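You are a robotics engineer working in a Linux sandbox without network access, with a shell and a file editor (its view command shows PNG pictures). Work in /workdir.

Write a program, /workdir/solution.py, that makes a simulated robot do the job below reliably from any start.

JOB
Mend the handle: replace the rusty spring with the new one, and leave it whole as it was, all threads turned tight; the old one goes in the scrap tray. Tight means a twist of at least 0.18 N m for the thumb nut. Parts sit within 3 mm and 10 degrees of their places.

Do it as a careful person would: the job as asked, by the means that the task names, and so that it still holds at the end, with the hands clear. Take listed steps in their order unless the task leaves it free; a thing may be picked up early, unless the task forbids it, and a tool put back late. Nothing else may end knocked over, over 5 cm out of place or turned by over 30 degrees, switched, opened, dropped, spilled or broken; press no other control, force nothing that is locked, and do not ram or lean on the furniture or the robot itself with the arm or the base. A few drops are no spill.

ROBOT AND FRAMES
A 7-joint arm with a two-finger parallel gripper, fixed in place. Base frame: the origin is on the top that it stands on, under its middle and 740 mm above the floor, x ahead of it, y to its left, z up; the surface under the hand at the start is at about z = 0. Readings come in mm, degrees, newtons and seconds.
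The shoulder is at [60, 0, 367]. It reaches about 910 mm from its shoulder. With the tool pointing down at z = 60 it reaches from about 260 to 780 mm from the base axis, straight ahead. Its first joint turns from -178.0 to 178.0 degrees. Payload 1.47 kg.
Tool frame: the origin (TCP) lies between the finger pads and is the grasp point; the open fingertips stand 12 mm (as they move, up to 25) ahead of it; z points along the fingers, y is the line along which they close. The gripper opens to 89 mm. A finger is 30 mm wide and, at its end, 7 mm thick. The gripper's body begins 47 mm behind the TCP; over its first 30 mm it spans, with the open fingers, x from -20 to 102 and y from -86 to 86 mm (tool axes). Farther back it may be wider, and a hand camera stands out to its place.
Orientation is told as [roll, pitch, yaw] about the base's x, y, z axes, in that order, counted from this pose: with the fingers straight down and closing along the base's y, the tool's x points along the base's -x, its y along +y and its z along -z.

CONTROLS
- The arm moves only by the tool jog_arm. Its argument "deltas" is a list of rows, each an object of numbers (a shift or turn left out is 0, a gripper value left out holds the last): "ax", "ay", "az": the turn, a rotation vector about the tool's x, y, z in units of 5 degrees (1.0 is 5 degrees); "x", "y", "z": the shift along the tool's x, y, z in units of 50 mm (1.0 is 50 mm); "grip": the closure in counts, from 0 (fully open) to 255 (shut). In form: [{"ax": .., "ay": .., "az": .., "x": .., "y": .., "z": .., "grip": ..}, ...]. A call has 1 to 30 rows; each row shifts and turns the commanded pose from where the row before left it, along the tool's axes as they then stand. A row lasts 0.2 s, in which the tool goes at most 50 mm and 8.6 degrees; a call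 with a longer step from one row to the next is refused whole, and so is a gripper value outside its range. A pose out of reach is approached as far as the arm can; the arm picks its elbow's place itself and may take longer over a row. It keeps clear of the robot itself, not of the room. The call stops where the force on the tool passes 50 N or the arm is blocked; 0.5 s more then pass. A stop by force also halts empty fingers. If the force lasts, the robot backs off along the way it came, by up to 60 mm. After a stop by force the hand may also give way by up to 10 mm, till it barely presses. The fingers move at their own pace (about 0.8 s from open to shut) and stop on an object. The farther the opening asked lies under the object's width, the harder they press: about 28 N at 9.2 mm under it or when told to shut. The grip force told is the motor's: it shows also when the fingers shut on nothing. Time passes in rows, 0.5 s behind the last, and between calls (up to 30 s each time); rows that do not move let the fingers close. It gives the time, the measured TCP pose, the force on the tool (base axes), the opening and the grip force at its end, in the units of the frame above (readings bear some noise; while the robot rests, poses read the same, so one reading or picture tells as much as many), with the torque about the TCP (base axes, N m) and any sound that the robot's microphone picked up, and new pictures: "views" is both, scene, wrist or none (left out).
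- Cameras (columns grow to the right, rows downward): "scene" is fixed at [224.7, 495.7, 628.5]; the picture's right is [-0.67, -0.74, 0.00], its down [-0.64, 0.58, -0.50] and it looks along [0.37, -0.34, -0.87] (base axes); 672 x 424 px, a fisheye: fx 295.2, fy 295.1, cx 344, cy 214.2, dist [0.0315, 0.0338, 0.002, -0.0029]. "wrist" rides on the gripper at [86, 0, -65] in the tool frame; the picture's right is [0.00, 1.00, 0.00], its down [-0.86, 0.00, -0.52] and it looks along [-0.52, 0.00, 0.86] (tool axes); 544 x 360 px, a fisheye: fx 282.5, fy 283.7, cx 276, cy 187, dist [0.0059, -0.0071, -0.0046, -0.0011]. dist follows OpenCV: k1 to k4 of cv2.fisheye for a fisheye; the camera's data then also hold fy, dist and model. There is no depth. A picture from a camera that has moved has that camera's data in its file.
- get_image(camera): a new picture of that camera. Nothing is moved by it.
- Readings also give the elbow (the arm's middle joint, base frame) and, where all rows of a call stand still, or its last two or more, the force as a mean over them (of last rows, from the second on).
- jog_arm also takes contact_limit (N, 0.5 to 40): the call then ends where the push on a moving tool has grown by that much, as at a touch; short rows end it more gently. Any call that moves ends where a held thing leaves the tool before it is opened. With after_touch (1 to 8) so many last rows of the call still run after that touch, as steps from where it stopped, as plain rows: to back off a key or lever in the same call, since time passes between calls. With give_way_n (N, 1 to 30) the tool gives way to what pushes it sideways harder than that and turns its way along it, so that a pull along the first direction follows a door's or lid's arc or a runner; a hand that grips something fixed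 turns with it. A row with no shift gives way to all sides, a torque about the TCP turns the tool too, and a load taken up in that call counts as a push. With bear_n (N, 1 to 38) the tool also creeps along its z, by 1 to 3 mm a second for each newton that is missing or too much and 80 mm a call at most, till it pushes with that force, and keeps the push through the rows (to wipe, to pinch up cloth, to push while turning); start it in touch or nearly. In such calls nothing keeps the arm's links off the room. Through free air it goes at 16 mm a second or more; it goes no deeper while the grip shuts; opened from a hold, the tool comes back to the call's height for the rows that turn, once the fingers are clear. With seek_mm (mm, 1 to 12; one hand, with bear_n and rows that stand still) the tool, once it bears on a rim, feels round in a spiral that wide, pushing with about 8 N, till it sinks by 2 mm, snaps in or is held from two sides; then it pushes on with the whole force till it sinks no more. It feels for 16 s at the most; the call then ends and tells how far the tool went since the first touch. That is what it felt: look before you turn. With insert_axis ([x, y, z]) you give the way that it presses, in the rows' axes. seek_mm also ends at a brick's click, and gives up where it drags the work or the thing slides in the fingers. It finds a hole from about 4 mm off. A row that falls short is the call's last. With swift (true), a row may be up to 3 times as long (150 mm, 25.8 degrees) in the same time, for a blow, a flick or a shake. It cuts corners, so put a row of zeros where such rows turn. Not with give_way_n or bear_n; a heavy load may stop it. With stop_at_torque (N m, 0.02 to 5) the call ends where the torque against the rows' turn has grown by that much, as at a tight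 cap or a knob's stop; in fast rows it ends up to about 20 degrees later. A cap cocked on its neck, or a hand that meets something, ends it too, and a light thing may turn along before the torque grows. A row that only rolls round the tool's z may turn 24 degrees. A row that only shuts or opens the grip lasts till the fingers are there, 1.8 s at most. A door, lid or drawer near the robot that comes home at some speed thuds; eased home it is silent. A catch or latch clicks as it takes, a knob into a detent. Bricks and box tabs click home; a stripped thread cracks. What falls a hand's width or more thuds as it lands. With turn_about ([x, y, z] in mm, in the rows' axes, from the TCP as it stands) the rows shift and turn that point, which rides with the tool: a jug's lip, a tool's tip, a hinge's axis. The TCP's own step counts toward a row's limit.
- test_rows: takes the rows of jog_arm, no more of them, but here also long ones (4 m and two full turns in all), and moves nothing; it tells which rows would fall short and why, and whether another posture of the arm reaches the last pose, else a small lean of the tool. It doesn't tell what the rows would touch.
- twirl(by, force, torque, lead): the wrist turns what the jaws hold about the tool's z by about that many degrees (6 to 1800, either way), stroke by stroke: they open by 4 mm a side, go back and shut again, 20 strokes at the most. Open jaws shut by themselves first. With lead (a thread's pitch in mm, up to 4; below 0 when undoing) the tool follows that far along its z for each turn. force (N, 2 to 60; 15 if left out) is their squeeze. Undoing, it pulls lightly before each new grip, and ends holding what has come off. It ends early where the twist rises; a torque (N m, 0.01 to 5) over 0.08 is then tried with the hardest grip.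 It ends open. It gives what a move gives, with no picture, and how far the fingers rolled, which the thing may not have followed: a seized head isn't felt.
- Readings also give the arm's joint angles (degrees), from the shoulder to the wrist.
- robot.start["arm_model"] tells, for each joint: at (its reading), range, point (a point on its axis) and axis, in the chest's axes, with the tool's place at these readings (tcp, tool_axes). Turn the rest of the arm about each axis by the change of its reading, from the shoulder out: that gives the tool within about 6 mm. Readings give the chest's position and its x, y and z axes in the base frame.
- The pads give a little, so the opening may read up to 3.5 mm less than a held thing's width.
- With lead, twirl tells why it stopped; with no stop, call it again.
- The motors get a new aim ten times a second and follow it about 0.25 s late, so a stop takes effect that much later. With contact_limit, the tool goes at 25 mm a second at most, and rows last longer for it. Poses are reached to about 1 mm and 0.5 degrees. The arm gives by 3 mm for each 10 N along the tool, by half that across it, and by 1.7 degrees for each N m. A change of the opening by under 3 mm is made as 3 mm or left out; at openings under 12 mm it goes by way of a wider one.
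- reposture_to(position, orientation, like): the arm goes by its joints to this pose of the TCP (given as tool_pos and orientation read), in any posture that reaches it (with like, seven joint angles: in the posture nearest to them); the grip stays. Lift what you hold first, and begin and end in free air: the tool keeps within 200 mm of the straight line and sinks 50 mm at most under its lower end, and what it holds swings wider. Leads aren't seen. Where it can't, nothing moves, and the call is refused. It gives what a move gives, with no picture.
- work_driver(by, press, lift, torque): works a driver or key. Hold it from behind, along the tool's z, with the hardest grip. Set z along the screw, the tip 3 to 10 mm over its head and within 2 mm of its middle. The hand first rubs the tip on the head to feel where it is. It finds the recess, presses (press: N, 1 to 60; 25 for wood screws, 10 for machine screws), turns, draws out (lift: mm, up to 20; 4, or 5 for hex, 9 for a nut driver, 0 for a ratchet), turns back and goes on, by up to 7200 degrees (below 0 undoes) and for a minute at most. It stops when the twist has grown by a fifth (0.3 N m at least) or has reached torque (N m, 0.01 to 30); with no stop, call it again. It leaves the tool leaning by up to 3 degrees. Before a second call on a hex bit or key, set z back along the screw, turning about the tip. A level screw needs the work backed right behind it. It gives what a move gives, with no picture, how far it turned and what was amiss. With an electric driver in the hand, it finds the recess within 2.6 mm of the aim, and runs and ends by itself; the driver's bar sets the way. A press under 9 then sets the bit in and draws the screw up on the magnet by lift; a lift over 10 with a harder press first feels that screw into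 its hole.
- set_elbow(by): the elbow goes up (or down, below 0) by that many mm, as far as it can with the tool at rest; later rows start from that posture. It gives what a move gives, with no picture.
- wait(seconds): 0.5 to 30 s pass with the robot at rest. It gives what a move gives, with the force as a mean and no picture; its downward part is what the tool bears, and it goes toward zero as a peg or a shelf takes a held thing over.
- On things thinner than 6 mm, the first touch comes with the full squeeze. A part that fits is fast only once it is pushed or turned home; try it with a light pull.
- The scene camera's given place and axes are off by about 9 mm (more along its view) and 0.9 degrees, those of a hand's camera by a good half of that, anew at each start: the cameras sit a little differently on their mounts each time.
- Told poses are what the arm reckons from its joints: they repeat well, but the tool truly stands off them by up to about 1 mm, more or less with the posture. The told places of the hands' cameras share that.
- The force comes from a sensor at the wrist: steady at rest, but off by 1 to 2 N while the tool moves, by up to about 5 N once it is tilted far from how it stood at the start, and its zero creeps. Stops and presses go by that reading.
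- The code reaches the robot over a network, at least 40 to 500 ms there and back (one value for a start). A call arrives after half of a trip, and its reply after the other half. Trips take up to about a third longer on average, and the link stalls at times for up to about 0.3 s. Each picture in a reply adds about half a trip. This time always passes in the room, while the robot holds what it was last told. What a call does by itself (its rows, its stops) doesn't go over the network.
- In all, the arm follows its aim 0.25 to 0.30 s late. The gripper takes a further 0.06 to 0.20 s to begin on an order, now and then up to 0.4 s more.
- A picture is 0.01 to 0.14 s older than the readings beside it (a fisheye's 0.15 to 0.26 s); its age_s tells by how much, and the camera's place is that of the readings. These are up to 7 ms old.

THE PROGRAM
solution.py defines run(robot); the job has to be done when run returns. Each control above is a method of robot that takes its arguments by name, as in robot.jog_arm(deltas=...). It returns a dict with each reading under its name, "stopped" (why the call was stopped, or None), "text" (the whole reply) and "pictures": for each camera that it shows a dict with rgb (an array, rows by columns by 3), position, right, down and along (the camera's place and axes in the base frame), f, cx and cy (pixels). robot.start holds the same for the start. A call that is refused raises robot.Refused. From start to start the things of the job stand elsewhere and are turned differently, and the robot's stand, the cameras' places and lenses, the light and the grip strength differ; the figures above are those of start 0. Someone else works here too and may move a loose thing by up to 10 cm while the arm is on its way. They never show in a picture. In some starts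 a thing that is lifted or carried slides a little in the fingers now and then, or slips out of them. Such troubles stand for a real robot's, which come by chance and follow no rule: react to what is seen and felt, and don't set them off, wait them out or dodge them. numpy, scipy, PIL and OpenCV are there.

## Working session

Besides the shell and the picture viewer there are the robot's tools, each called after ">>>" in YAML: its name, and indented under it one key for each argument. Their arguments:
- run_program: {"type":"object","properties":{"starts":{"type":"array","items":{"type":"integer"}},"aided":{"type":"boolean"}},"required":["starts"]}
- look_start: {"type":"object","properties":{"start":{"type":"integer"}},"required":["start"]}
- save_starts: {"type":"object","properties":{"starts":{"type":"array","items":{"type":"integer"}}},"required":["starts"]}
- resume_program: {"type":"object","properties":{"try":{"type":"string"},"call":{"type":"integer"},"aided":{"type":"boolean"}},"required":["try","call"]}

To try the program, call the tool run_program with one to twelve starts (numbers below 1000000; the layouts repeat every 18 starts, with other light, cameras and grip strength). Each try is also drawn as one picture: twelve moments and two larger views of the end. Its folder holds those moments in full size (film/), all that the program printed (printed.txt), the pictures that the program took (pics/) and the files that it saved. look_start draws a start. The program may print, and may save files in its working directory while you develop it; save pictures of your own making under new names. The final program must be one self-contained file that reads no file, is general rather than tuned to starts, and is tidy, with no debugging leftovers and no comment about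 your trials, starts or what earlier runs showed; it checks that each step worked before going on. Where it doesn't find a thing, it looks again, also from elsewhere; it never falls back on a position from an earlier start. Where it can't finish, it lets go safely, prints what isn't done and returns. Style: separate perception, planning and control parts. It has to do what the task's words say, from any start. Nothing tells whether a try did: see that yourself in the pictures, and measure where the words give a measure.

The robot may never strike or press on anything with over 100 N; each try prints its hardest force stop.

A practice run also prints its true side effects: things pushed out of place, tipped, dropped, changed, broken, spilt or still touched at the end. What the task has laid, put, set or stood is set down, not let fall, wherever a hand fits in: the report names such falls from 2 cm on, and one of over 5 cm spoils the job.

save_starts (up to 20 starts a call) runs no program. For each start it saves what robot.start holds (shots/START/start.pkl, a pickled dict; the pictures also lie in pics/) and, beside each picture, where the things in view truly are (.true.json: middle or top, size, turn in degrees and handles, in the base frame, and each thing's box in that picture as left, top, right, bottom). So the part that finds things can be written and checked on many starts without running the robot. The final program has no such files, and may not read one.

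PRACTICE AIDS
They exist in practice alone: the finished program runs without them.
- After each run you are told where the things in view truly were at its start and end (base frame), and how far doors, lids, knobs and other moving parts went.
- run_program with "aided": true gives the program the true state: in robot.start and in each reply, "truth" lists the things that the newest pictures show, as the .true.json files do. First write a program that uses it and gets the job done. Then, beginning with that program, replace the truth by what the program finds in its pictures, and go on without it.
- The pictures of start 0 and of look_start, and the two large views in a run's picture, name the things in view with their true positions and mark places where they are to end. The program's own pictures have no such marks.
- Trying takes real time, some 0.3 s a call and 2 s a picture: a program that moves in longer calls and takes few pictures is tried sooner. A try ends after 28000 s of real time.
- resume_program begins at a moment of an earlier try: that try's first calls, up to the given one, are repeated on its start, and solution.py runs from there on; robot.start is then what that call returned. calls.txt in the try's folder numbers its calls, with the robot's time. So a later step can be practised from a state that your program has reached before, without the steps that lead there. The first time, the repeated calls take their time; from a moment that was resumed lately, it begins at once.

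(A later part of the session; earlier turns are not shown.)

View /workdir/runs/026_start100/film.png

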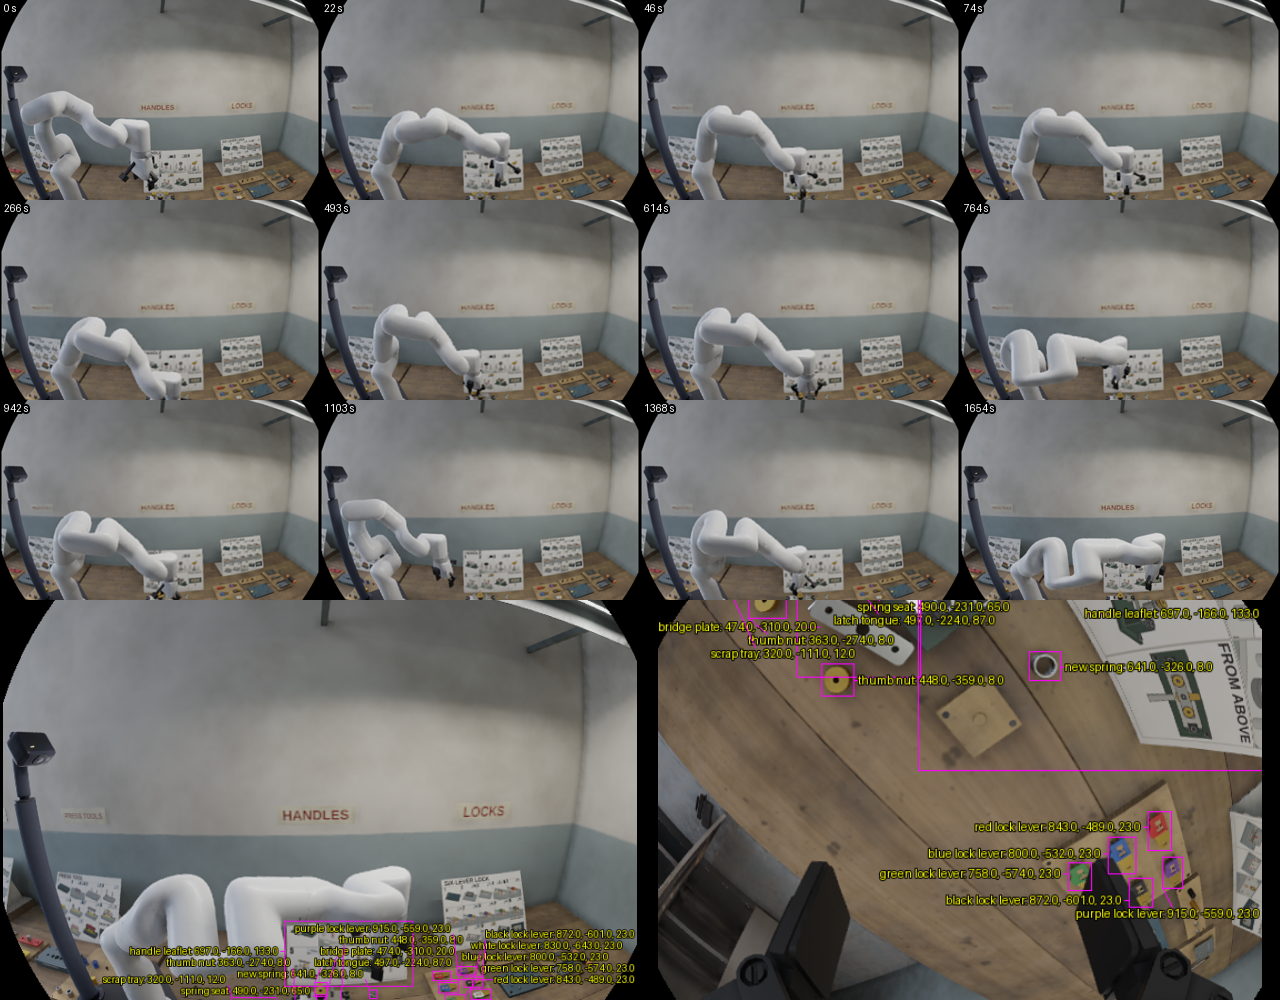

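```bash
cd /workdir && md5sum solution.py dev/solution_v5.py && wc -l src/*.py && ls runs/026_start100 | head -20 && cat runs/026_start100/printed.txt | head -40 && ls runs/026_start100/pics | wc -l
```

```text
ff0c252d6697b181e03f0c3afe8a27c7  solution.py
ff0c252d6697b181e03f0c3afe8a27c7  dev/solution_v5.py
  210 src/a_model.py
  440 src/b_perception.py
  433 src/c_planning.py
  174 src/d_control.py
  562 src/e_job.py
 1819 total
calls.txt
film
film.png
pics
printed.txt
solution.py
bridge plate: the part slipped out of the fingers
bridge plate: the bridge plate was not found
bridge plate: the bridge plate was not found
bridge plate: the arm did not reach its pose
bridge plate: the bridge plate was not found
bridge plate: the bridge plate was not found
bridge plate: the arm did not reach its pose
bridge plate: the bridge plate was not found
Stopped because the bridge plate was not found. Not done: take off the bridge plate; take off the latch tongue; put the rusty spring in the scrap tray; fit the new spring; refit the latch tongue; refit the bridge plate; screw the thumb nut tight; screw the thumb nut tight.
416
```

```bash
cd /workdir && cat src/a_model.py
```

```text
"""Mend the handle: put the new spring in place of the rusty one and build the handle up again.

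Sections: geometry, perception (wrist camera only), planning, control, and the job itself.
Lengths are in mm, angles in degrees. The hand frame is the tool frame turned so that its z points
up when the fingers point down. The handle frame stands on the table under the spindle, with x
along the bridge plate and y toward the tab of the latch tongue.
"""
import contextlib
import itertools
from collections import namedtuple

import cv2
import numpy as np
from scipy import ndimage
from scipy.optimize import least_squares
from scipy.spatial.transform import Rotation

# ======================================================================================== geometry

UP = np.array([0.0, 0.0, 1.0])
TOOL_FROM_HAND = np.diag([-1.0, 1.0, -1.0])
SHOULDER = np.array([60.0, 0.0, 367.0])
FLANGE = np.array([0.0, 0.0, 247.0])
CAMERA_IN_HAND = np.array([-86.0, 0.0, 65.0])


def wrap(angle):
    return (angle + 180.0) % 360.0 - 180.0


def unit(v):
    return v / (np.linalg.norm(v, axis=-1, keepdims=True) + 1e-9)


def compass(angle):
    """Level unit vector(s) at this angle from the x axis."""
    a = np.radians(angle)
    return np.stack([np.cos(a), np.sin(a), np.zeros_like(a)], -1)


def bearing(v):
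    return np.degrees(np.arctan2(v[..., 1], v[..., 0]))


def apart(a, b):
    """Distance as seen from above."""
    return np.linalg.norm((np.asarray(a) - np.asarray(b))[..., :2], axis=-1)


def turned(yaw, pitch=0.0, roll=0.0):
    return Rotation.from_euler('xyz', [roll, pitch, yaw], degrees=True).as_matrix()


class Frame:
    """A rigid pose. Calling it takes points from this frame into its parent."""

    def __init__(self, pos=(0.0, 0.0, 0.0), rot=None):
        self.pos = np.array(pos, float)
        self.rot = np.eye(3) if rot is None else np.array(rot, float)

    def __call__(self, points):
        return np.asarray(points, float) @ self.rot.T + self.pos

    def __matmul__(self, other):
        return Frame(self(other.pos), self.rot @ other.rot)

    def local(self, points):
        return (np.asarray(points, float) - self.pos) @ self.rot

    def inverse(self):
        return Frame(-self.pos @ self.rot, self.rot.T)

    def shifted(self, by):
        return Frame(self.pos + by, self.rot)

    def at_height(self, z):
        return Frame([self.pos[0], self.pos[1], z], self.rot)

    def levelled(self):
        return Frame(self.pos, turned(self.yaw))

    @property
    def angles(self):
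        """Yaw, pitch and roll."""
        return Rotation.from_matrix(self.rot).as_euler('xyz', degrees=True)[::-1]

    @property
    def yaw(self):
        return float(bearing(self.rot[:, 0]))

    @property
    def tilt(self):
        return float(np.degrees(np.arccos(np.clip(self.rot[2, 2], -1, 1))))


def hand_frame(reply):
    roll, pitch, yaw = reply['orientation']
    return Frame(reply['tool_pos'], turned(yaw, pitch, roll))


def finger_length(gap):
    """How far the fingertips stand below the TCP at this opening."""
    return float(np.interp(gap, [0, 19, 30, 37, 44, 54, 70, 89], [24.2, 25.3, 25, 24.5, 23.8, 22.2, 18.6, 12.3]))


def disc(radius, x=0.0, y=0.0):
    return lambda p: np.hypot(p[..., 0] - x, p[..., 1] - y) - radius


def slab(length, width, corner, y=0.0):
    def distance(p):
        q = np.abs(p[..., :2] - [0.0, y]) - [length / 2 - corner, width / 2 - corner]
        return np.linalg.norm(np.maximum(q, 0), axis=-1) + np.minimum(q.max(-1), 0) - corner
    return distance


Grip = namedtuple('Grip', 'width x y turn', defaults=(0, 0, 0))


class Part:
    """A prism whose frame lies in the middle of its height, perhaps with a round hub below it.

    solids and holes are signed distances that make up its outline. The first of its grips is the
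    usual one, with which it fits into the handle; in it the fingertips reach `depth` below its
    middle. `turns` are the yaws that leave it looking the same (None for a round part). `wall` is
    how much of its side shows in its own colour.
    """

    def __init__(self, name, colour, height, grips, solids, holes=(), turns=None, wall=None, depth=None, hub=0.0):
        self.name, self.colour, self.height, self.hub = name, colour, height, hub
        self.grips, self.width, self.depth = grips, grips[0].width, depth or height / 2
        self.solids, self.holes, self.turns = solids, holes, turns
        self.round, self.wall = turns is None, wall or height
        self.rim, self.normals = self._trace()
        self.outer = np.abs(self.hull(self.rim)) < 0.1
        self.radius = float(np.linalg.norm(self.rim, axis=1).max())
        self.stand = height / 2 + hub
        edge = self.rim[self.outer][::3]
        self.corners = np.vstack([edge + height / 2 * UP, edge - height / 2 * UP, hub * unit(edge) - self.stand * UP])

    def rest(self, rot):
        """The height of its middle above a level support when it is turned like this."""
        return float(-(self.corners @ rot[2]).min())

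    def hull(self, p):
        return np.min([s(p) for s in self.solids], 0)

    def distance(self, p):
        return np.max([self.hull(p)] + [-h(p) for h in self.holes], 0)

    def _trace(self):
        """About 90 points on the outline, with their outward normals."""
        axis = np.arange(-70, 70, 0.2)
        grid = np.stack([*np.meshgrid(axis, axis), np.zeros((len(axis),) * 2)], -1)
        inside = (self.distance(grid) < 0).astype(np.uint8)
        cells = np.vstack(cv2.findContours(inside, cv2.RETR_LIST, cv2.CHAIN_APPROX_NONE)[-2])[:, 0]
        p = grid[cells[:, 1], cells[:, 0]][::len(cells) // 90]
        n = unit(np.stack([self.distance(p + d) - self.distance(p - d) for d in 0.05 * np.eye(3)], -1))
        return p - n * self.distance(p)[:, None], n


NUT = Part('thumb nut', 'brass', 9, [Grip(26)], [disc(13)], [disc(3.1)], wall=8.5, depth=8, hub=6)
BRIDGE = Part('bridge plate', 'grey', 4, [Grip(26, x) for x in (0, -22, 22, -44, 44)], [slab(102, 26, 5)],
              [disc(6.3), disc(3.5, 36), disc(3.5, -36)], turns=(0, 180), wall=0.5)
TONGUE = Part('latch tongue', 'brass', 4,
              [Grip(56, 0, 10), *(Grip(36, 0, 0, turn) for turn in (90, 70, 110)), Grip(16, 0, 35, 90)],
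              [disc(18), slab(16, 38, 3, 19)], [slab(9, 9, 0.3)], turns=(0,), wall=3)
NEW_SPRING = Part('new spring', 'grey', 16, [Grip(24)], [disc(11.7)], [disc(8.4)], wall=13, depth=5)
OLD_SPRING = Part('rusty spring', 'rust', 16, [Grip(24)], [disc(11.7)], [disc(8.4)], wall=13, depth=5)
TRAY = Part('scrap tray', 'red', 24, [Grip(90)], [slab(110, 90, 8)], turns=(0, 180))
TRAY_FLOOR = 4.0

# Where the parts sit, in the handle frame.
SPRING_SEAT = Frame([0, 0, 77])
TONGUE_SEAT = Frame([0, 0, 87])
BRIDGE_SEAT = Frame([0, 0, 92])
NUT_SEATS = (Frame([36, 0, 104.5]), Frame([-36, 0, 104.5]))
THREAD_PITCH, THREAD_LENGTH = 1.0, 6.2


def handle_between(nut, other_nut):
    return Frame((nut + other_nut) / 2, turned(bearing(nut - other_nut))).at_height(0)


Box = namedtuple('Box', 'frame half')


def box(frame, x0, x1, y0, y1, z0, z1):
    low, high = np.array([x0, y0, z0], float), np.array([x1, y1, z1], float)
    return Box(frame @ Frame((low + high) / 2), (high - low) / 2)


def fixture_boxes(handle):
    """The fixed body of the handle, the jig that holds it and the peg board beside it."""
    return [box(handle, *limits) for limits in (
        (-104, 104, -41, 41, 0, 8), (-101, -85, -38, -22, 8, 15), (85, 101, 22, 38, 8, 15),
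        (-90, -52, -22, 22, 8, 55), (52, 90, -22, 22, 8, 55), (-75, 75, -22, 22, 55, 61),
        (-88, -64, -12, 12, 55, 73), (64, 88, -12, 12, 55, 73), (-8, 8, -100, 8, 22, 45),
        (-15, 15, -15, 15, 61, 69), (-5, 5, -5, 5, 69, 99), (-41.5, -30.5, -5.5, 5.5, 61, 106),
        (30.5, 41.5, -5.5, 5.5, 61, 106), (150, 210, -70, -10, 0, 8), (172, 188, -48, -32, 8, 22))]


def part_box(part, pose):
    low, high = part.rim.min(0), part.rim.max(0)
    if pose.tilt > 15:
        r = np.hypot(part.radius, part.height / 2)
        return box(Frame(pose.pos), -r, r, -r, r, -r, r)
    return box(pose.levelled(), low[0], high[0], low[1], high[1], -part.stand, part.height / 2)
```

```bash
cd /workdir && cat src/b_perception.py
```

```text
# ====================================================================================== perception

WOOD_TINT = (0.16, 0.22)


def read_pixels(image, pixels):
    """Bilinear samples of an image at pixel positions of any shape; zero outside."""
    flat = np.asarray(pixels, np.float32).reshape(-1, 2)
    padded = np.zeros((-(-len(flat) // 1024), 1024, 2), np.float32)
    padded.reshape(-1, 2)[:len(flat)] = flat
    out = cv2.remap(image, padded, None, cv2.INTER_LINEAR)
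    return out.reshape(-1, *image.shape[2:])[:len(flat)].reshape(pixels.shape[:-1] + image.shape[2:])


def level_grid(frame, xs, ys, z):
    x, y = np.meshgrid(xs, ys)
    return frame(np.stack([x, y, np.full(x.shape, float(z))], -1))


class View:
    """A wrist picture: its fisheye model, and what each pixel shows, judged against the table's wood."""

    def __init__(self, reply, mount):
        picture = reply['pictures']['wrist']
        u, _, vt = np.linalg.svd(np.array([picture['right'], picture['down'], picture['along']], float).T)
        self.hand = hand_frame(reply)
        self.told = Frame(self.hand(CAMERA_IN_HAND), u @ vt)
        self.focal = np.array([picture['f'], picture['fy']])
        self.middle = np.array([picture['cx'], picture['cy']])
        self.dist = np.array(picture['dist'])
        self.mount(mount)
        self.valid = self._clear_of_fingers(picture['rgb'].shape[:2], reply['finger_gap'])
        self._classify(picture['rgb'])

    def mount(self, error):
        """Apply the camera's mounting error: a shift and a rotation vector in its own axes."""
        self.camera = self.told @ Frame(error[:3], Rotation.from_rotvec(np.radians(error[3:])).as_matrix())

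    def _bend(self, t):
        k, t2 = self.dist.astype(t.dtype), t * t
        return t * (1 + t2 * (k[0] + t2 * (k[1] + t2 * (k[2] + t2 * k[3]))))

    def project(self, points):
        q = self.camera.local(points).astype(np.float32)
        r = np.hypot(q[..., 0], q[..., 1]) + 1e-6
        scale = self._bend(np.minimum(np.arctan2(r, q[..., 2]), 1.5)) / r
        return self.middle + self.focal * (q[..., :2] * scale[..., None])

    def on_level(self, pixels, z):
        q = (pixels - self.middle) / self.focal
        bent = np.linalg.norm(q, axis=-1, keepdims=True) + 1e-9
        t = bent.copy()
        for _ in range(5):
            t += bent - self._bend(t)
        rays = np.concatenate([q * np.sin(t) / bent, np.cos(t)], -1) @ self.camera.rot.T
        return self.camera.pos - rays * ((self.camera.pos[2] - z) / rays[:, 2])[:, None]

    def _clear_of_fingers(self, shape, gap):
        mask = np.zeros(shape, np.uint8)
        cv2.circle(mask, (shape[1] // 2, shape[0] // 2), 290, 1, -1)
        mask[:2] = mask[-2:] = mask[:, :2] = mask[:, -2:] = 0
        tip = -finger_length(gap) - 2
        for side in (-1, 1):
            for section in (((0, tip), (13, tip), (0, 15), (18, 15)), ((0, 8), (30, 8), (0, 45), (60, 45))):
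                corners = [(x, side * (gap / 2 + y), z) for x in (-15, 15) for y, z in section]
                outline = cv2.convexHull(np.round(self.project(self.hand(corners))).astype(np.int32))
                cv2.fillConvexPoly(mask, outline, 0)
        return mask.astype(np.float32)

    def _classify(self, rgb):
        log = np.log(cv2.GaussianBlur(rgb.astype(np.float32), (0, 0), 0.7) + 6)
        colour = np.dstack([log[..., 0] - log[..., 1], log[..., 1] - log[..., 2], log.mean(2)])
        samples = colour[::3, ::3][self.valid[::3, ::3] > 0]
        wood = np.array([*WOOD_TINT, np.median(samples[:, 2])], np.float32)
        for _ in range(6):
            alike = samples[np.linalg.norm(samples[:, :2] - wood[:2], axis=1) < 0.1]
            if len(alike) > 200:
                wood = np.median(alike, 0)
        warm, yellow, light = np.moveaxis(colour - wood, -1, 0)
        self.light = np.ascontiguousarray(light)
        self.colour = np.dstack([warm, yellow, 0.4 * light])
        golden = np.exp(light) * (2 - np.exp(warm + WOOD_TINT[0]) - np.exp(-yellow - WOOD_TINT[1]))
        self.kinds = {name: np.clip(value, 0, 1) for name, value in dict(
            brass=np.maximum((yellow - np.abs(warm) - 0.1) / 0.2, (golden - 0.17) / 0.12),
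            grey=(-warm - yellow - 0.07) / 0.17,
            red=(warm - np.maximum(yellow, 0) - 0.1) / 0.15).items()}
        self.kinds['wood'] = np.clip(1 - sum(self.kinds.values()), 0, 1) * np.clip((light + 1.1) / 0.3, 0, 1)
        self.kinds['rust'] = np.clip(np.minimum(warm - np.maximum(yellow, 0) - 0.08, yellow + 0.1) / 0.1, 0, 1)
        self.kinds['paper'] = self.kinds['grey'] * np.clip((light + 0.1) / 0.2, 0, 1)

    def sees(self, points, blockers=()):
        """1 where a point lies in the picture and behind none of the boxes, else 0."""
        seen = read_pixels(self.valid, self.project(points)) > 0.99
        for b in blockers:
            start = b.frame.local(self.camera.pos)
            along = 1 / (b.frame.local(points) - start + 1e-6)
            t0, t1 = (-b.half - start) * along, (b.half - start) * along
            seen &= np.minimum(t0, t1).max(-1) > np.minimum(np.maximum(t0, t1).min(-1), 0.995)
        return seen.astype(np.float32)

    def kind(self, name, points):
        return read_pixels(self.kinds[name], self.project(points))


def match_table_grain(views, centre, reach):
    """Rows of (view, other view, pixel, other pixel, height) where two views show the same spot of the table."""
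    axis, half = np.arange(-330.0, 330.0), 18
    grid = level_grid(Frame([centre[0], centre[1], 0]), axis, axis, 0)
    grains, usable = [], []
    for view in views:
        pixels = view.project(grid)
        light = read_pixels(view.light, pixels)
        grains.append(cv2.GaussianBlur(light, (0, 0), 1.2) - cv2.GaussianBlur(light, (0, 0), 6))
        wood = cv2.GaussianBlur(read_pixels(view.kinds['wood'] * view.valid, pixels), (0, 0), 4) > 0.55
        wood &= apart(grid, view.camera.pos) < 1.25 * view.camera.pos[2]
        usable.append(cv2.erode(wood.astype(np.uint8), np.ones((2 * half + 7,) * 2), borderValue=0))
    matches = []
    for i, grain in enumerate(grains):
        spots = cv2.goodFeaturesToTrack(grain, 70, 0.01, half, mask=usable[i], blockSize=13)
        for x, y in [] if spots is None else spots.reshape(-1, 2).astype(int):
            wide = half + reach
            if min(x, y) < wide or max(x, y) >= len(axis) - wide:
                continue
            patch = grain[y - half:y + half + 1, x - half:x + half + 1]
            for j, other in enumerate(grains):
                if j != i and usable[j][y, x]:
                    shift = patch_shift(patch, other[y - wide:y + wide + 1, x - wide:x + wide + 1])
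                    if shift is not None:
                        matches.append([i, j, *views[i].project(grid[y, x]),
                                        *views[j].project(grid[y, x] + [*shift, 0]), 0.0])
    return np.array(matches).reshape(-1, 7)


def patch_shift(patch, window):
    """Sub-pixel offset of a patch from the middle of a window, or None without a clear match."""
    fit = cv2.matchTemplate(window, patch, cv2.TM_CCOEFF_NORMED)
    _, best, _, (x, y) = cv2.minMaxLoc(fit)
    if best < 0.6 or min(x, y) == 0 or max(x, y) == len(fit) - 1:
        return None
    n = fit[y - 1:y + 2, x - 1:x + 2]
    slope = np.array([n[1, 2] - n[1, 0], n[2, 1] - n[0, 1]]) / 2
    mixed = (n[2, 2] + n[0, 0] - n[0, 2] - n[2, 0]) / 4
    curve = np.array([[n[1, 2] + n[1, 0] - 2 * best, mixed], [mixed, n[2, 1] + n[0, 1] - 2 * best]])
    if np.linalg.eigvalsh(curve)[1] > -0.01:
        return None
    return np.array([x, y]) - len(fit) // 2 - np.linalg.solve(curve, slope)


def match_nuts(views, handle):
    """Rows like those of match_table_grain for the middles of the two nuts."""
    matches = []
    for nut in (handle @ seat for seat in NUT_SEATS):
        fits = [(i, fit_pose(NUT, [view], nut, (1.5, 1.5, 0, 0, 0, 0))) for i, view in enumerate(views)
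                if view.sees(nut(NUT.rim[NUT.outer])).mean() > 0.75]
        pixels = [(i, views[i].project(fit.pose.pos)) for i, fit in fits if fit.score > 0.55]
        matches += [[i, j, *a, *b, nut.pos[2]] for (i, a), (j, b) in itertools.permutations(pixels, 2)]
    return np.array(matches).reshape(-1, 7)


def adjust_mount(views, matches, error, tolerance):
    """The mounting error that makes the views agree on the matches, and which matches then agree."""
    expected = np.array([8.0, 8.0, 8.0, 1.0, 1.0, 1.0])

    def misfit(trial):
        ends = np.zeros((2, len(matches), 3))
        for i, view in enumerate(views):
            view.mount(trial)
            for k in (0, 1):
                rows = matches[:, k] == i
                ends[k, rows] = view.on_level(matches[rows, 2 + 2 * k:4 + 2 * k], matches[rows, 6])
        return np.r_[(ends[0] - ends[1])[:, :2].ravel(), trial / expected]

    error = least_squares(misfit, error, loss='cauchy', f_scale=tolerance, x_scale=expected).x
    return error, matches[np.linalg.norm(misfit(error)[:-6].reshape(-1, 2), axis=1) < 1.5]


def calibrate_mount(views, centre):
    """The mounting error by the table's grain, from coarse to fine, and the matches that bear it out."""
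    error = np.zeros(6)
    for view in views:
        view.mount(error)
    for reach, tolerances in ((26, (4, 1)), (5, (0.7,)), (3, (0.7,))):
        matches = match_table_grain(views, centre, reach)
        for tolerance in tolerances:
            error, agreeing = adjust_mount(views, matches, error, tolerance)
    return error, agreeing


def peaks(score, spacing, count, floor):
    """Indices of the highest local maxima of a map."""
    cells = np.argwhere((score == ndimage.maximum_filter(score, spacing)) & (score > floor))
    return [tuple(c) for c in sorted(cells, key=lambda c: -score[tuple(c)])[:count]]


def shape_response(part, share, seen, cell, yaw=0.0):
    """For each cell of a top view: share of the part's colour inside its outline less that around it."""
    n = int((part.radius + 8) / cell)
    axis = np.arange(-n, n + 1) * cell
    distance = part.hull(level_grid(Frame(rot=turned(-yaw)), axis, axis, 0))
    means = []
    for zone in (distance < -0.5, (distance > 2) & (distance < 7)):
        kernel = zone.astype(np.float32) / zone.sum()
        total, weight = (cv2.filter2D(m, -1, kernel, borderType=cv2.BORDER_CONSTANT) for m in (share * seen, seen))
        means.append(total / np.maximum(weight, 0.6))
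    return means[0] - means[1]


def spot_handle(view):
    """A rough handle frame from the two nuts, the tab and the jig around them, or None."""
    cell, top = 2.0, NUT_SEATS[0].pos[2] + NUT.height / 2
    axis = np.arange(-450, 450, cell)
    grid = level_grid(Frame([*view.hand.pos[:2], 0]), axis, axis, top - 4)
    response = shape_response(NUT, view.kind('brass', grid), view.sees(grid), cell)
    nuts = [(grid[c], response[c]) for c in peaks(response, 11, 25, 0.35)]
    clues = (('brass', [(x, y, 89) for x in (-3, 0, 3) for y in (27, 31, 34)]),
             ('grey', [(x, y, 58) for x in (-80, -70, 70, 80) for y in (-10, 0, 10)]),
             ('wood', [(x, y, 0) for x in range(-140, 141, 40) for y in (-120, -80)]))
    best, found = 0.0, None
    for (a, score_a), (b, score_b) in itertools.permutations(nuts, 2):
        if abs(apart(a, b) - apart(NUT_SEATS[0].pos, NUT_SEATS[1].pos)) > 8:
            continue
        handle = handle_between(a, b)
        shares = []
        for name, points in clues:
            seen = view.sees(handle(points))
            shares.append((view.kind(name, handle(points)) * seen).sum() / max(seen.sum(), 3))
        score = min(score_a, score_b) * np.prod(shares)
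        if min(shares) > 0.4 and score > best:
            best, found = score, handle
    return found


def outline_evidence(part, view, positions, rotations, band, blockers):
    """How well a picture bears out the part's outline in each of many poses.

    The picture is compared `band` mm to either side of the edges that the camera would see: those
    of the near face (edge-on, only its skyline), of the far face, and the flanks of a round part.
    Returns the summed evidence, the number of edge points in sight, and the number there would be
    with nothing in the way.
    """
    eye = np.einsum('nji,nj->ni', rotations, view.camera.pos - positions)[:, None]
    face = np.sign(eye[..., 2:]) * UP
    facing = np.sum(part.normals * (eye - part.rim), -1) > 0
    deep, along = part.height > 6, np.cross(UP, part.normals)
    face_on = np.clip((np.abs(unit(eye)[..., 2]) - 0.35) / 0.25, 0, 1) if deep else 1.0
    wall = part.height + (part.wall - part.height) * np.asarray(face_on)[..., None]
    near, far = part.rim + face * part.height / 2, part.rim + face * (part.height / 2 - wall)
    skyline = ~facing & (part.outer | (not deep))
    groups = [(near, along, part.normals + 0.2 * face, np.maximum(skyline, face_on * deep), skyline),
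              (far, along, part.normals - 0.2 * face, facing & (part.outer | (not deep)), facing)]
    if part.round:
        flank = unit(np.cross(UP, eye)) * np.tile([1, -1], 6)[:, None]
        levels = np.repeat(np.linspace(-0.4, 0.4, 6), 2)[:, None] * part.height * UP
        shown = np.broadcast_to((np.abs(unit(eye)[..., 2]) < 0.85) * (2 - face_on), (len(positions), 12))
        groups.append((flank * part.radius + levels, UP, flank, shown, shown > 0))
    points, along, outward, used, against_ground = (
        np.concatenate([np.broadcast_to(g[i], g[0].shape[:3 if i < 3 else 2]) for g in groups], 1) for i in range(5))
    across = unit(np.cross(along, points - eye))
    across *= band * np.sign(np.sum(across * outward, -1, keepdims=True))
    to_base = rotations.transpose(0, 2, 1)
    inside, outside = (view.project(p @ to_base + positions[:, None]) for p in (points - across, points + across))
    step = read_pixels(view.colour, inside) - read_pixels(view.colour, outside)
    contrast = np.linalg.norm(step, axis=-1)
    own = read_pixels(view.kinds[part.colour], inside)
    evidence = contrast / (contrast + 0.15) * (0.4 + 0.6 * own)
    evidence += 0.3 * against_ground * (own - read_pixels(view.kinds[part.colour], outside))
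    if part.round:
        bore = np.flatnonzero(~part.outer)
        evidence[:, bore] = 1.3 * own[:, bore] * step[:, bore, 2] / (np.abs(step[:, bore, 2]) + 0.15)
    weight = used * view.sees(points[0] @ to_base[0] + positions[0], blockers)
    return (evidence * weight).sum(1), weight.sum(1), used.sum(1)


def coil_evidence(part, view, positions, rotations, blockers):
    """The same for the coils of a spring seen from its side: it is grey, and striped across its axis."""
    eye = unit(np.einsum('nji,nj->ni', rotations, view.camera.pos - positions))[:, None]
    wire = unit(np.cross(UP, eye))
    axis = np.cross(eye, wire)
    across, along = (a.reshape(-1, 1) for a in np.meshgrid(np.linspace(-7, 7, 5), np.linspace(-6, 6, 9)))
    points, to_base = across * wire + along * axis, rotations.transpose(0, 2, 1)

    def read(image, step):
        return read_pixels(image, view.project((points + step) @ to_base + positions[:, None]))

    def ridges(step):
        bend = np.abs(2 * read(view.light, 0) - read(view.light, step) - read(view.light, -step))
        return bend / (bend + 0.3)

    evidence = 2.2 * np.mean((ridges(2.5 * axis) - ridges(2.5 * wire)) * read(view.kinds[part.colour], 0), 1)
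    side_on = 2 * len(along) * np.clip((0.85 - np.abs(eye[:, 0, 2])) / 0.25, 0, 1)
    weight = side_on * view.sees(points[0] @ to_base[0] + positions[0], blockers).mean()
    return weight * evidence, weight, side_on


Sighting = namedtuple('Sighting', 'pose score')


def fit_pose(part, views, guess, spread, blockers=(), rounds=10):
    """Refine a pose by the cross-entropy method.

    spread is the doubt about the guess: along x, y, z and about x, y, z; zero holds a value fixed.
    """
    random, spread = np.random.default_rng(0), np.array(spread, float)

    def judge(steps, band):
        moves = steps * spread
        rotations = Rotation.from_rotvec(np.radians(moves[:, 3:])).as_matrix() @ guess.rot
        positions = guess.pos + moves[:, :3]
        clues = [outline_evidence(part, view, positions, rotations, band, blockers) for view in views]
        if part is NEW_SPRING and guess.tilt > 45:
            clues += [coil_evidence(part, view, positions, rotations, blockers) for view in views]
        evidence, seen, possible = np.sum(clues, 0)
        return evidence / np.maximum(seen, 0.4 * possible), positions, rotations

    mean, scatter = np.zeros(6), np.eye(6)
    finest = min(np.linalg.norm(v.camera.pos - guess.pos) / v.focal[0] for v in views) * 1.3
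    widest = 1.5 if part is NEW_SPRING else 3
    for _ in range(rounds):
        steps = np.vstack([mean, random.multivariate_normal(mean, scatter, 110)])
        band = np.clip(0.6 * np.max(np.sqrt(np.diag(scatter)[:3]) * spread[:3]), finest, widest)
        score = judge(steps, band)[0] - 0.004 * np.sum(steps ** 2 * (spread > 0), 1)
        best = steps[np.argsort(-score)[:14]]
        scatter = 0.3 * scatter + 0.7 * np.cov(best.T)
        mean = best.mean(0)
    score, positions, rotations = judge(mean[None], max(finest, 0.9))
    return Sighting(Frame(positions[0], rotations[0]), float(score[0]))


def top_view(views, grid, share, blockers=()):
    """share(view) at each point of a grid, averaged over the views that see it, and where any does."""
    total, weight = np.zeros((2,) + grid.shape[:-1], np.float32)
    for view in views:
        seen = view.sees(grid, blockers)
        total += seen * share(view)
        weight += seen
    return total / np.maximum(weight, 1), np.minimum(weight, 1)


def part_guesses(part, views, supports, blockers, allowed):
    """Rough poses at which the views show something like the part lying on one of the supports."""
    cell, guesses = (3.0 if part is TRAY else 1.5), []
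    shiny = part is NEW_SPRING
    yaws = [0] if part.round else np.arange(0, 360 / len(part.turns), 15)

    def share(view):
        colour = view.kind(part.colour, grid)
        if not shiny:
            return colour
        wire = cv2.morphologyEx(read_pixels(view.light, view.project(grid)), cv2.MORPH_TOPHAT, np.ones((5, 5)))
        return colour * np.clip(wire / 0.4, 0, 1)

    for support in supports:
        xs, ys = (np.arange(-h - part.radius - 10, h + part.radius + 10, cell) for h in support.half[:2])
        grid = level_grid(support.frame, xs, ys, support.half[2] + part.stand + part.height / 2 - 1)
        shares, seen = top_view(views, grid, share, blockers)
        responses = np.array([shape_response(part, shares, seen, cell, yaw) for yaw in yaws])
        best = responses.max(0) * allowed(grid)
        for c in peaks(best, 11, 6, 0.08 if shiny else 0.25):
            yaw = support.frame.yaw + yaws[responses[:, c[0], c[1]].argmax()]
            guesses.append((best[c], Frame(grid[c] - UP * (part.height / 2 - 1), turned(yaw))))
    return [pose for _, pose in sorted(guesses, key=lambda g: -g[0])[:6]]


def on_its_side(part, pose, headings):
    """Poses of a round part that has tipped over where it lay."""
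    return [Frame(pose.pos + (part.radius - part.rest(pose.rot)) * UP, turned(yaw, 90)) for yaw in headings]


def fit_lying(part, views, guess, blockers):
    """A quick fit of a part that lies level near a guess, or of a spring that lies on its side there."""
    spread = (6, 6, 0, 0, 0, 7) if part is TRAY else (3, 3, 2.5, 0, 0, 0 if part.round else 7)
    fits = [fit_pose(part, views, guess, spread, blockers, 7)]
    if part in (NEW_SPRING, OLD_SPRING) and fits[0].score < 0.4:
        fits += [fit_pose(part, views, pose, (3, 3, 0, 0, 0, 25), blockers, 6)
                 for pose in on_its_side(part, guess, (0, 60, 120))]
    return max(fits, key=lambda fit: fit.score)


def fit_any_pose(part, views, guess, blockers):
    """The best fit near a guess, be the part level, leaning or, if it is round, on its side."""
    level, spin = guess.levelled(), 0 if part.round else 7
    starts = [(guess, (3, 3, 3, 6, 6, 7)), (level, (4, 4, 4, 8, 8, spin))]
    leans = [turned(yaw, 25) @ turned(-yaw) for yaw in range(0, 360, 90)]
    starts += [(Frame(guess.pos, lean @ level.rot), (3, 3, 3, 10, 10, spin)) for lean in leans]
    if part.round:
        starts += [(pose, (3, 3, 3, 6, 6, 15)) for pose in on_its_side(part, guess, range(0, 180, 30))]
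    rough = max((fit_pose(part, views, pose, spread, blockers, 6) for pose, spread in starts), key=lambda s: s.score)
    return fit_pose(part, views, rough.pose, (1.5, 1.5, 1.5, 5, 5, 5), blockers)


def convincing(part, fit):
    """On its side the new spring mirrors the table, which leaves less of its outline to be seen."""
    faint = part is NEW_SPRING and fit.pose.tilt > 70 and fit.pose.pos[2] < 25
    return fit.score > (0.35 if faint else 0.5)


def resting_pose(part, pose, expected):
    """Tidy a fitted pose by the ways in which the part can lie, and settle which end of it is up."""
    if not part.round:
        turn = min(part.turns, key=lambda t: abs(wrap(pose.yaw + t - expected.yaw)))
        rot = (turned(pose.yaw) if pose.tilt < 5 else pose.rot) @ turned(turn)
    else:
        axis = pose.rot[:, 2] * np.sign(pose.rot[2, 2])
        if axis[2] < 0.5 and axis @ expected.rot[:, 2] < 0:
            axis = -axis
        tilt = np.degrees(np.arccos(np.clip(axis[2], -1, 1)))
        tilt = next((stable for stable in (0, 90) if abs(tilt - stable) < 11), tilt)
        hub_up = tilt == 0 and part.hub and pose.pos[2] < part.stand - part.hub / 2
        rot = turned(bearing(axis), 180 if hub_up else tilt)
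    on_table = abs(pose.pos[2] - part.rest(rot)) < 2.5
    return Frame(pose.pos, rot).at_height(part.rest(rot) if on_table else pose.pos[2])


def measure_handle(views, rough):
    """The handle frame from its two nuts, or None where the views don't bear them out."""
    nuts = [fit_pose(NUT, views, rough @ seat, (5, 5, 1.5, 0, 0, 0), rounds=14) for seat in NUT_SEATS]
    a, b = (nut.pose.pos for nut in nuts)
    if min(nut.score for nut in nuts) < 0.5 or abs(apart(a, b) - apart(*(s.pos for s in NUT_SEATS))) > 3:
        return None
    return handle_between(a, b)


TableMap = namedtuple('TableMap', 'axis room leaflet_foot')


def map_table(views, handle):
    """In the handle frame: each spot's distance to anything but bare table, and for each x the y
    at which a standing leaflet begins."""
    cell = 4.0
    axis = np.arange(-400, 401, cell)
    grid, jig = level_grid(handle, axis, axis, 0), fixture_boxes(handle)
    wood, seen = top_view(views, grid, lambda v: v.kind('wood', grid), jig)
    paper, _ = top_view(views, grid, lambda v: v.kind('paper', grid), jig)
    room = ndimage.distance_transform_edt((cv2.medianBlur(wood, 3) > 0.6) & (seen > 0)) * cell
    printed = (wood < 0.3) & (cv2.blur(paper, (5, 5)) > 0.3) & (axis[:, None] > 50)
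    sheet = ndimage.binary_opening(printed, np.ones((9, 9)))
    foot = np.where(sheet.any(0), axis[sheet.argmax(0)] - cell, 2000.0)
    return TableMap(axis, room, ndimage.minimum_filter1d(foot, 19))
```

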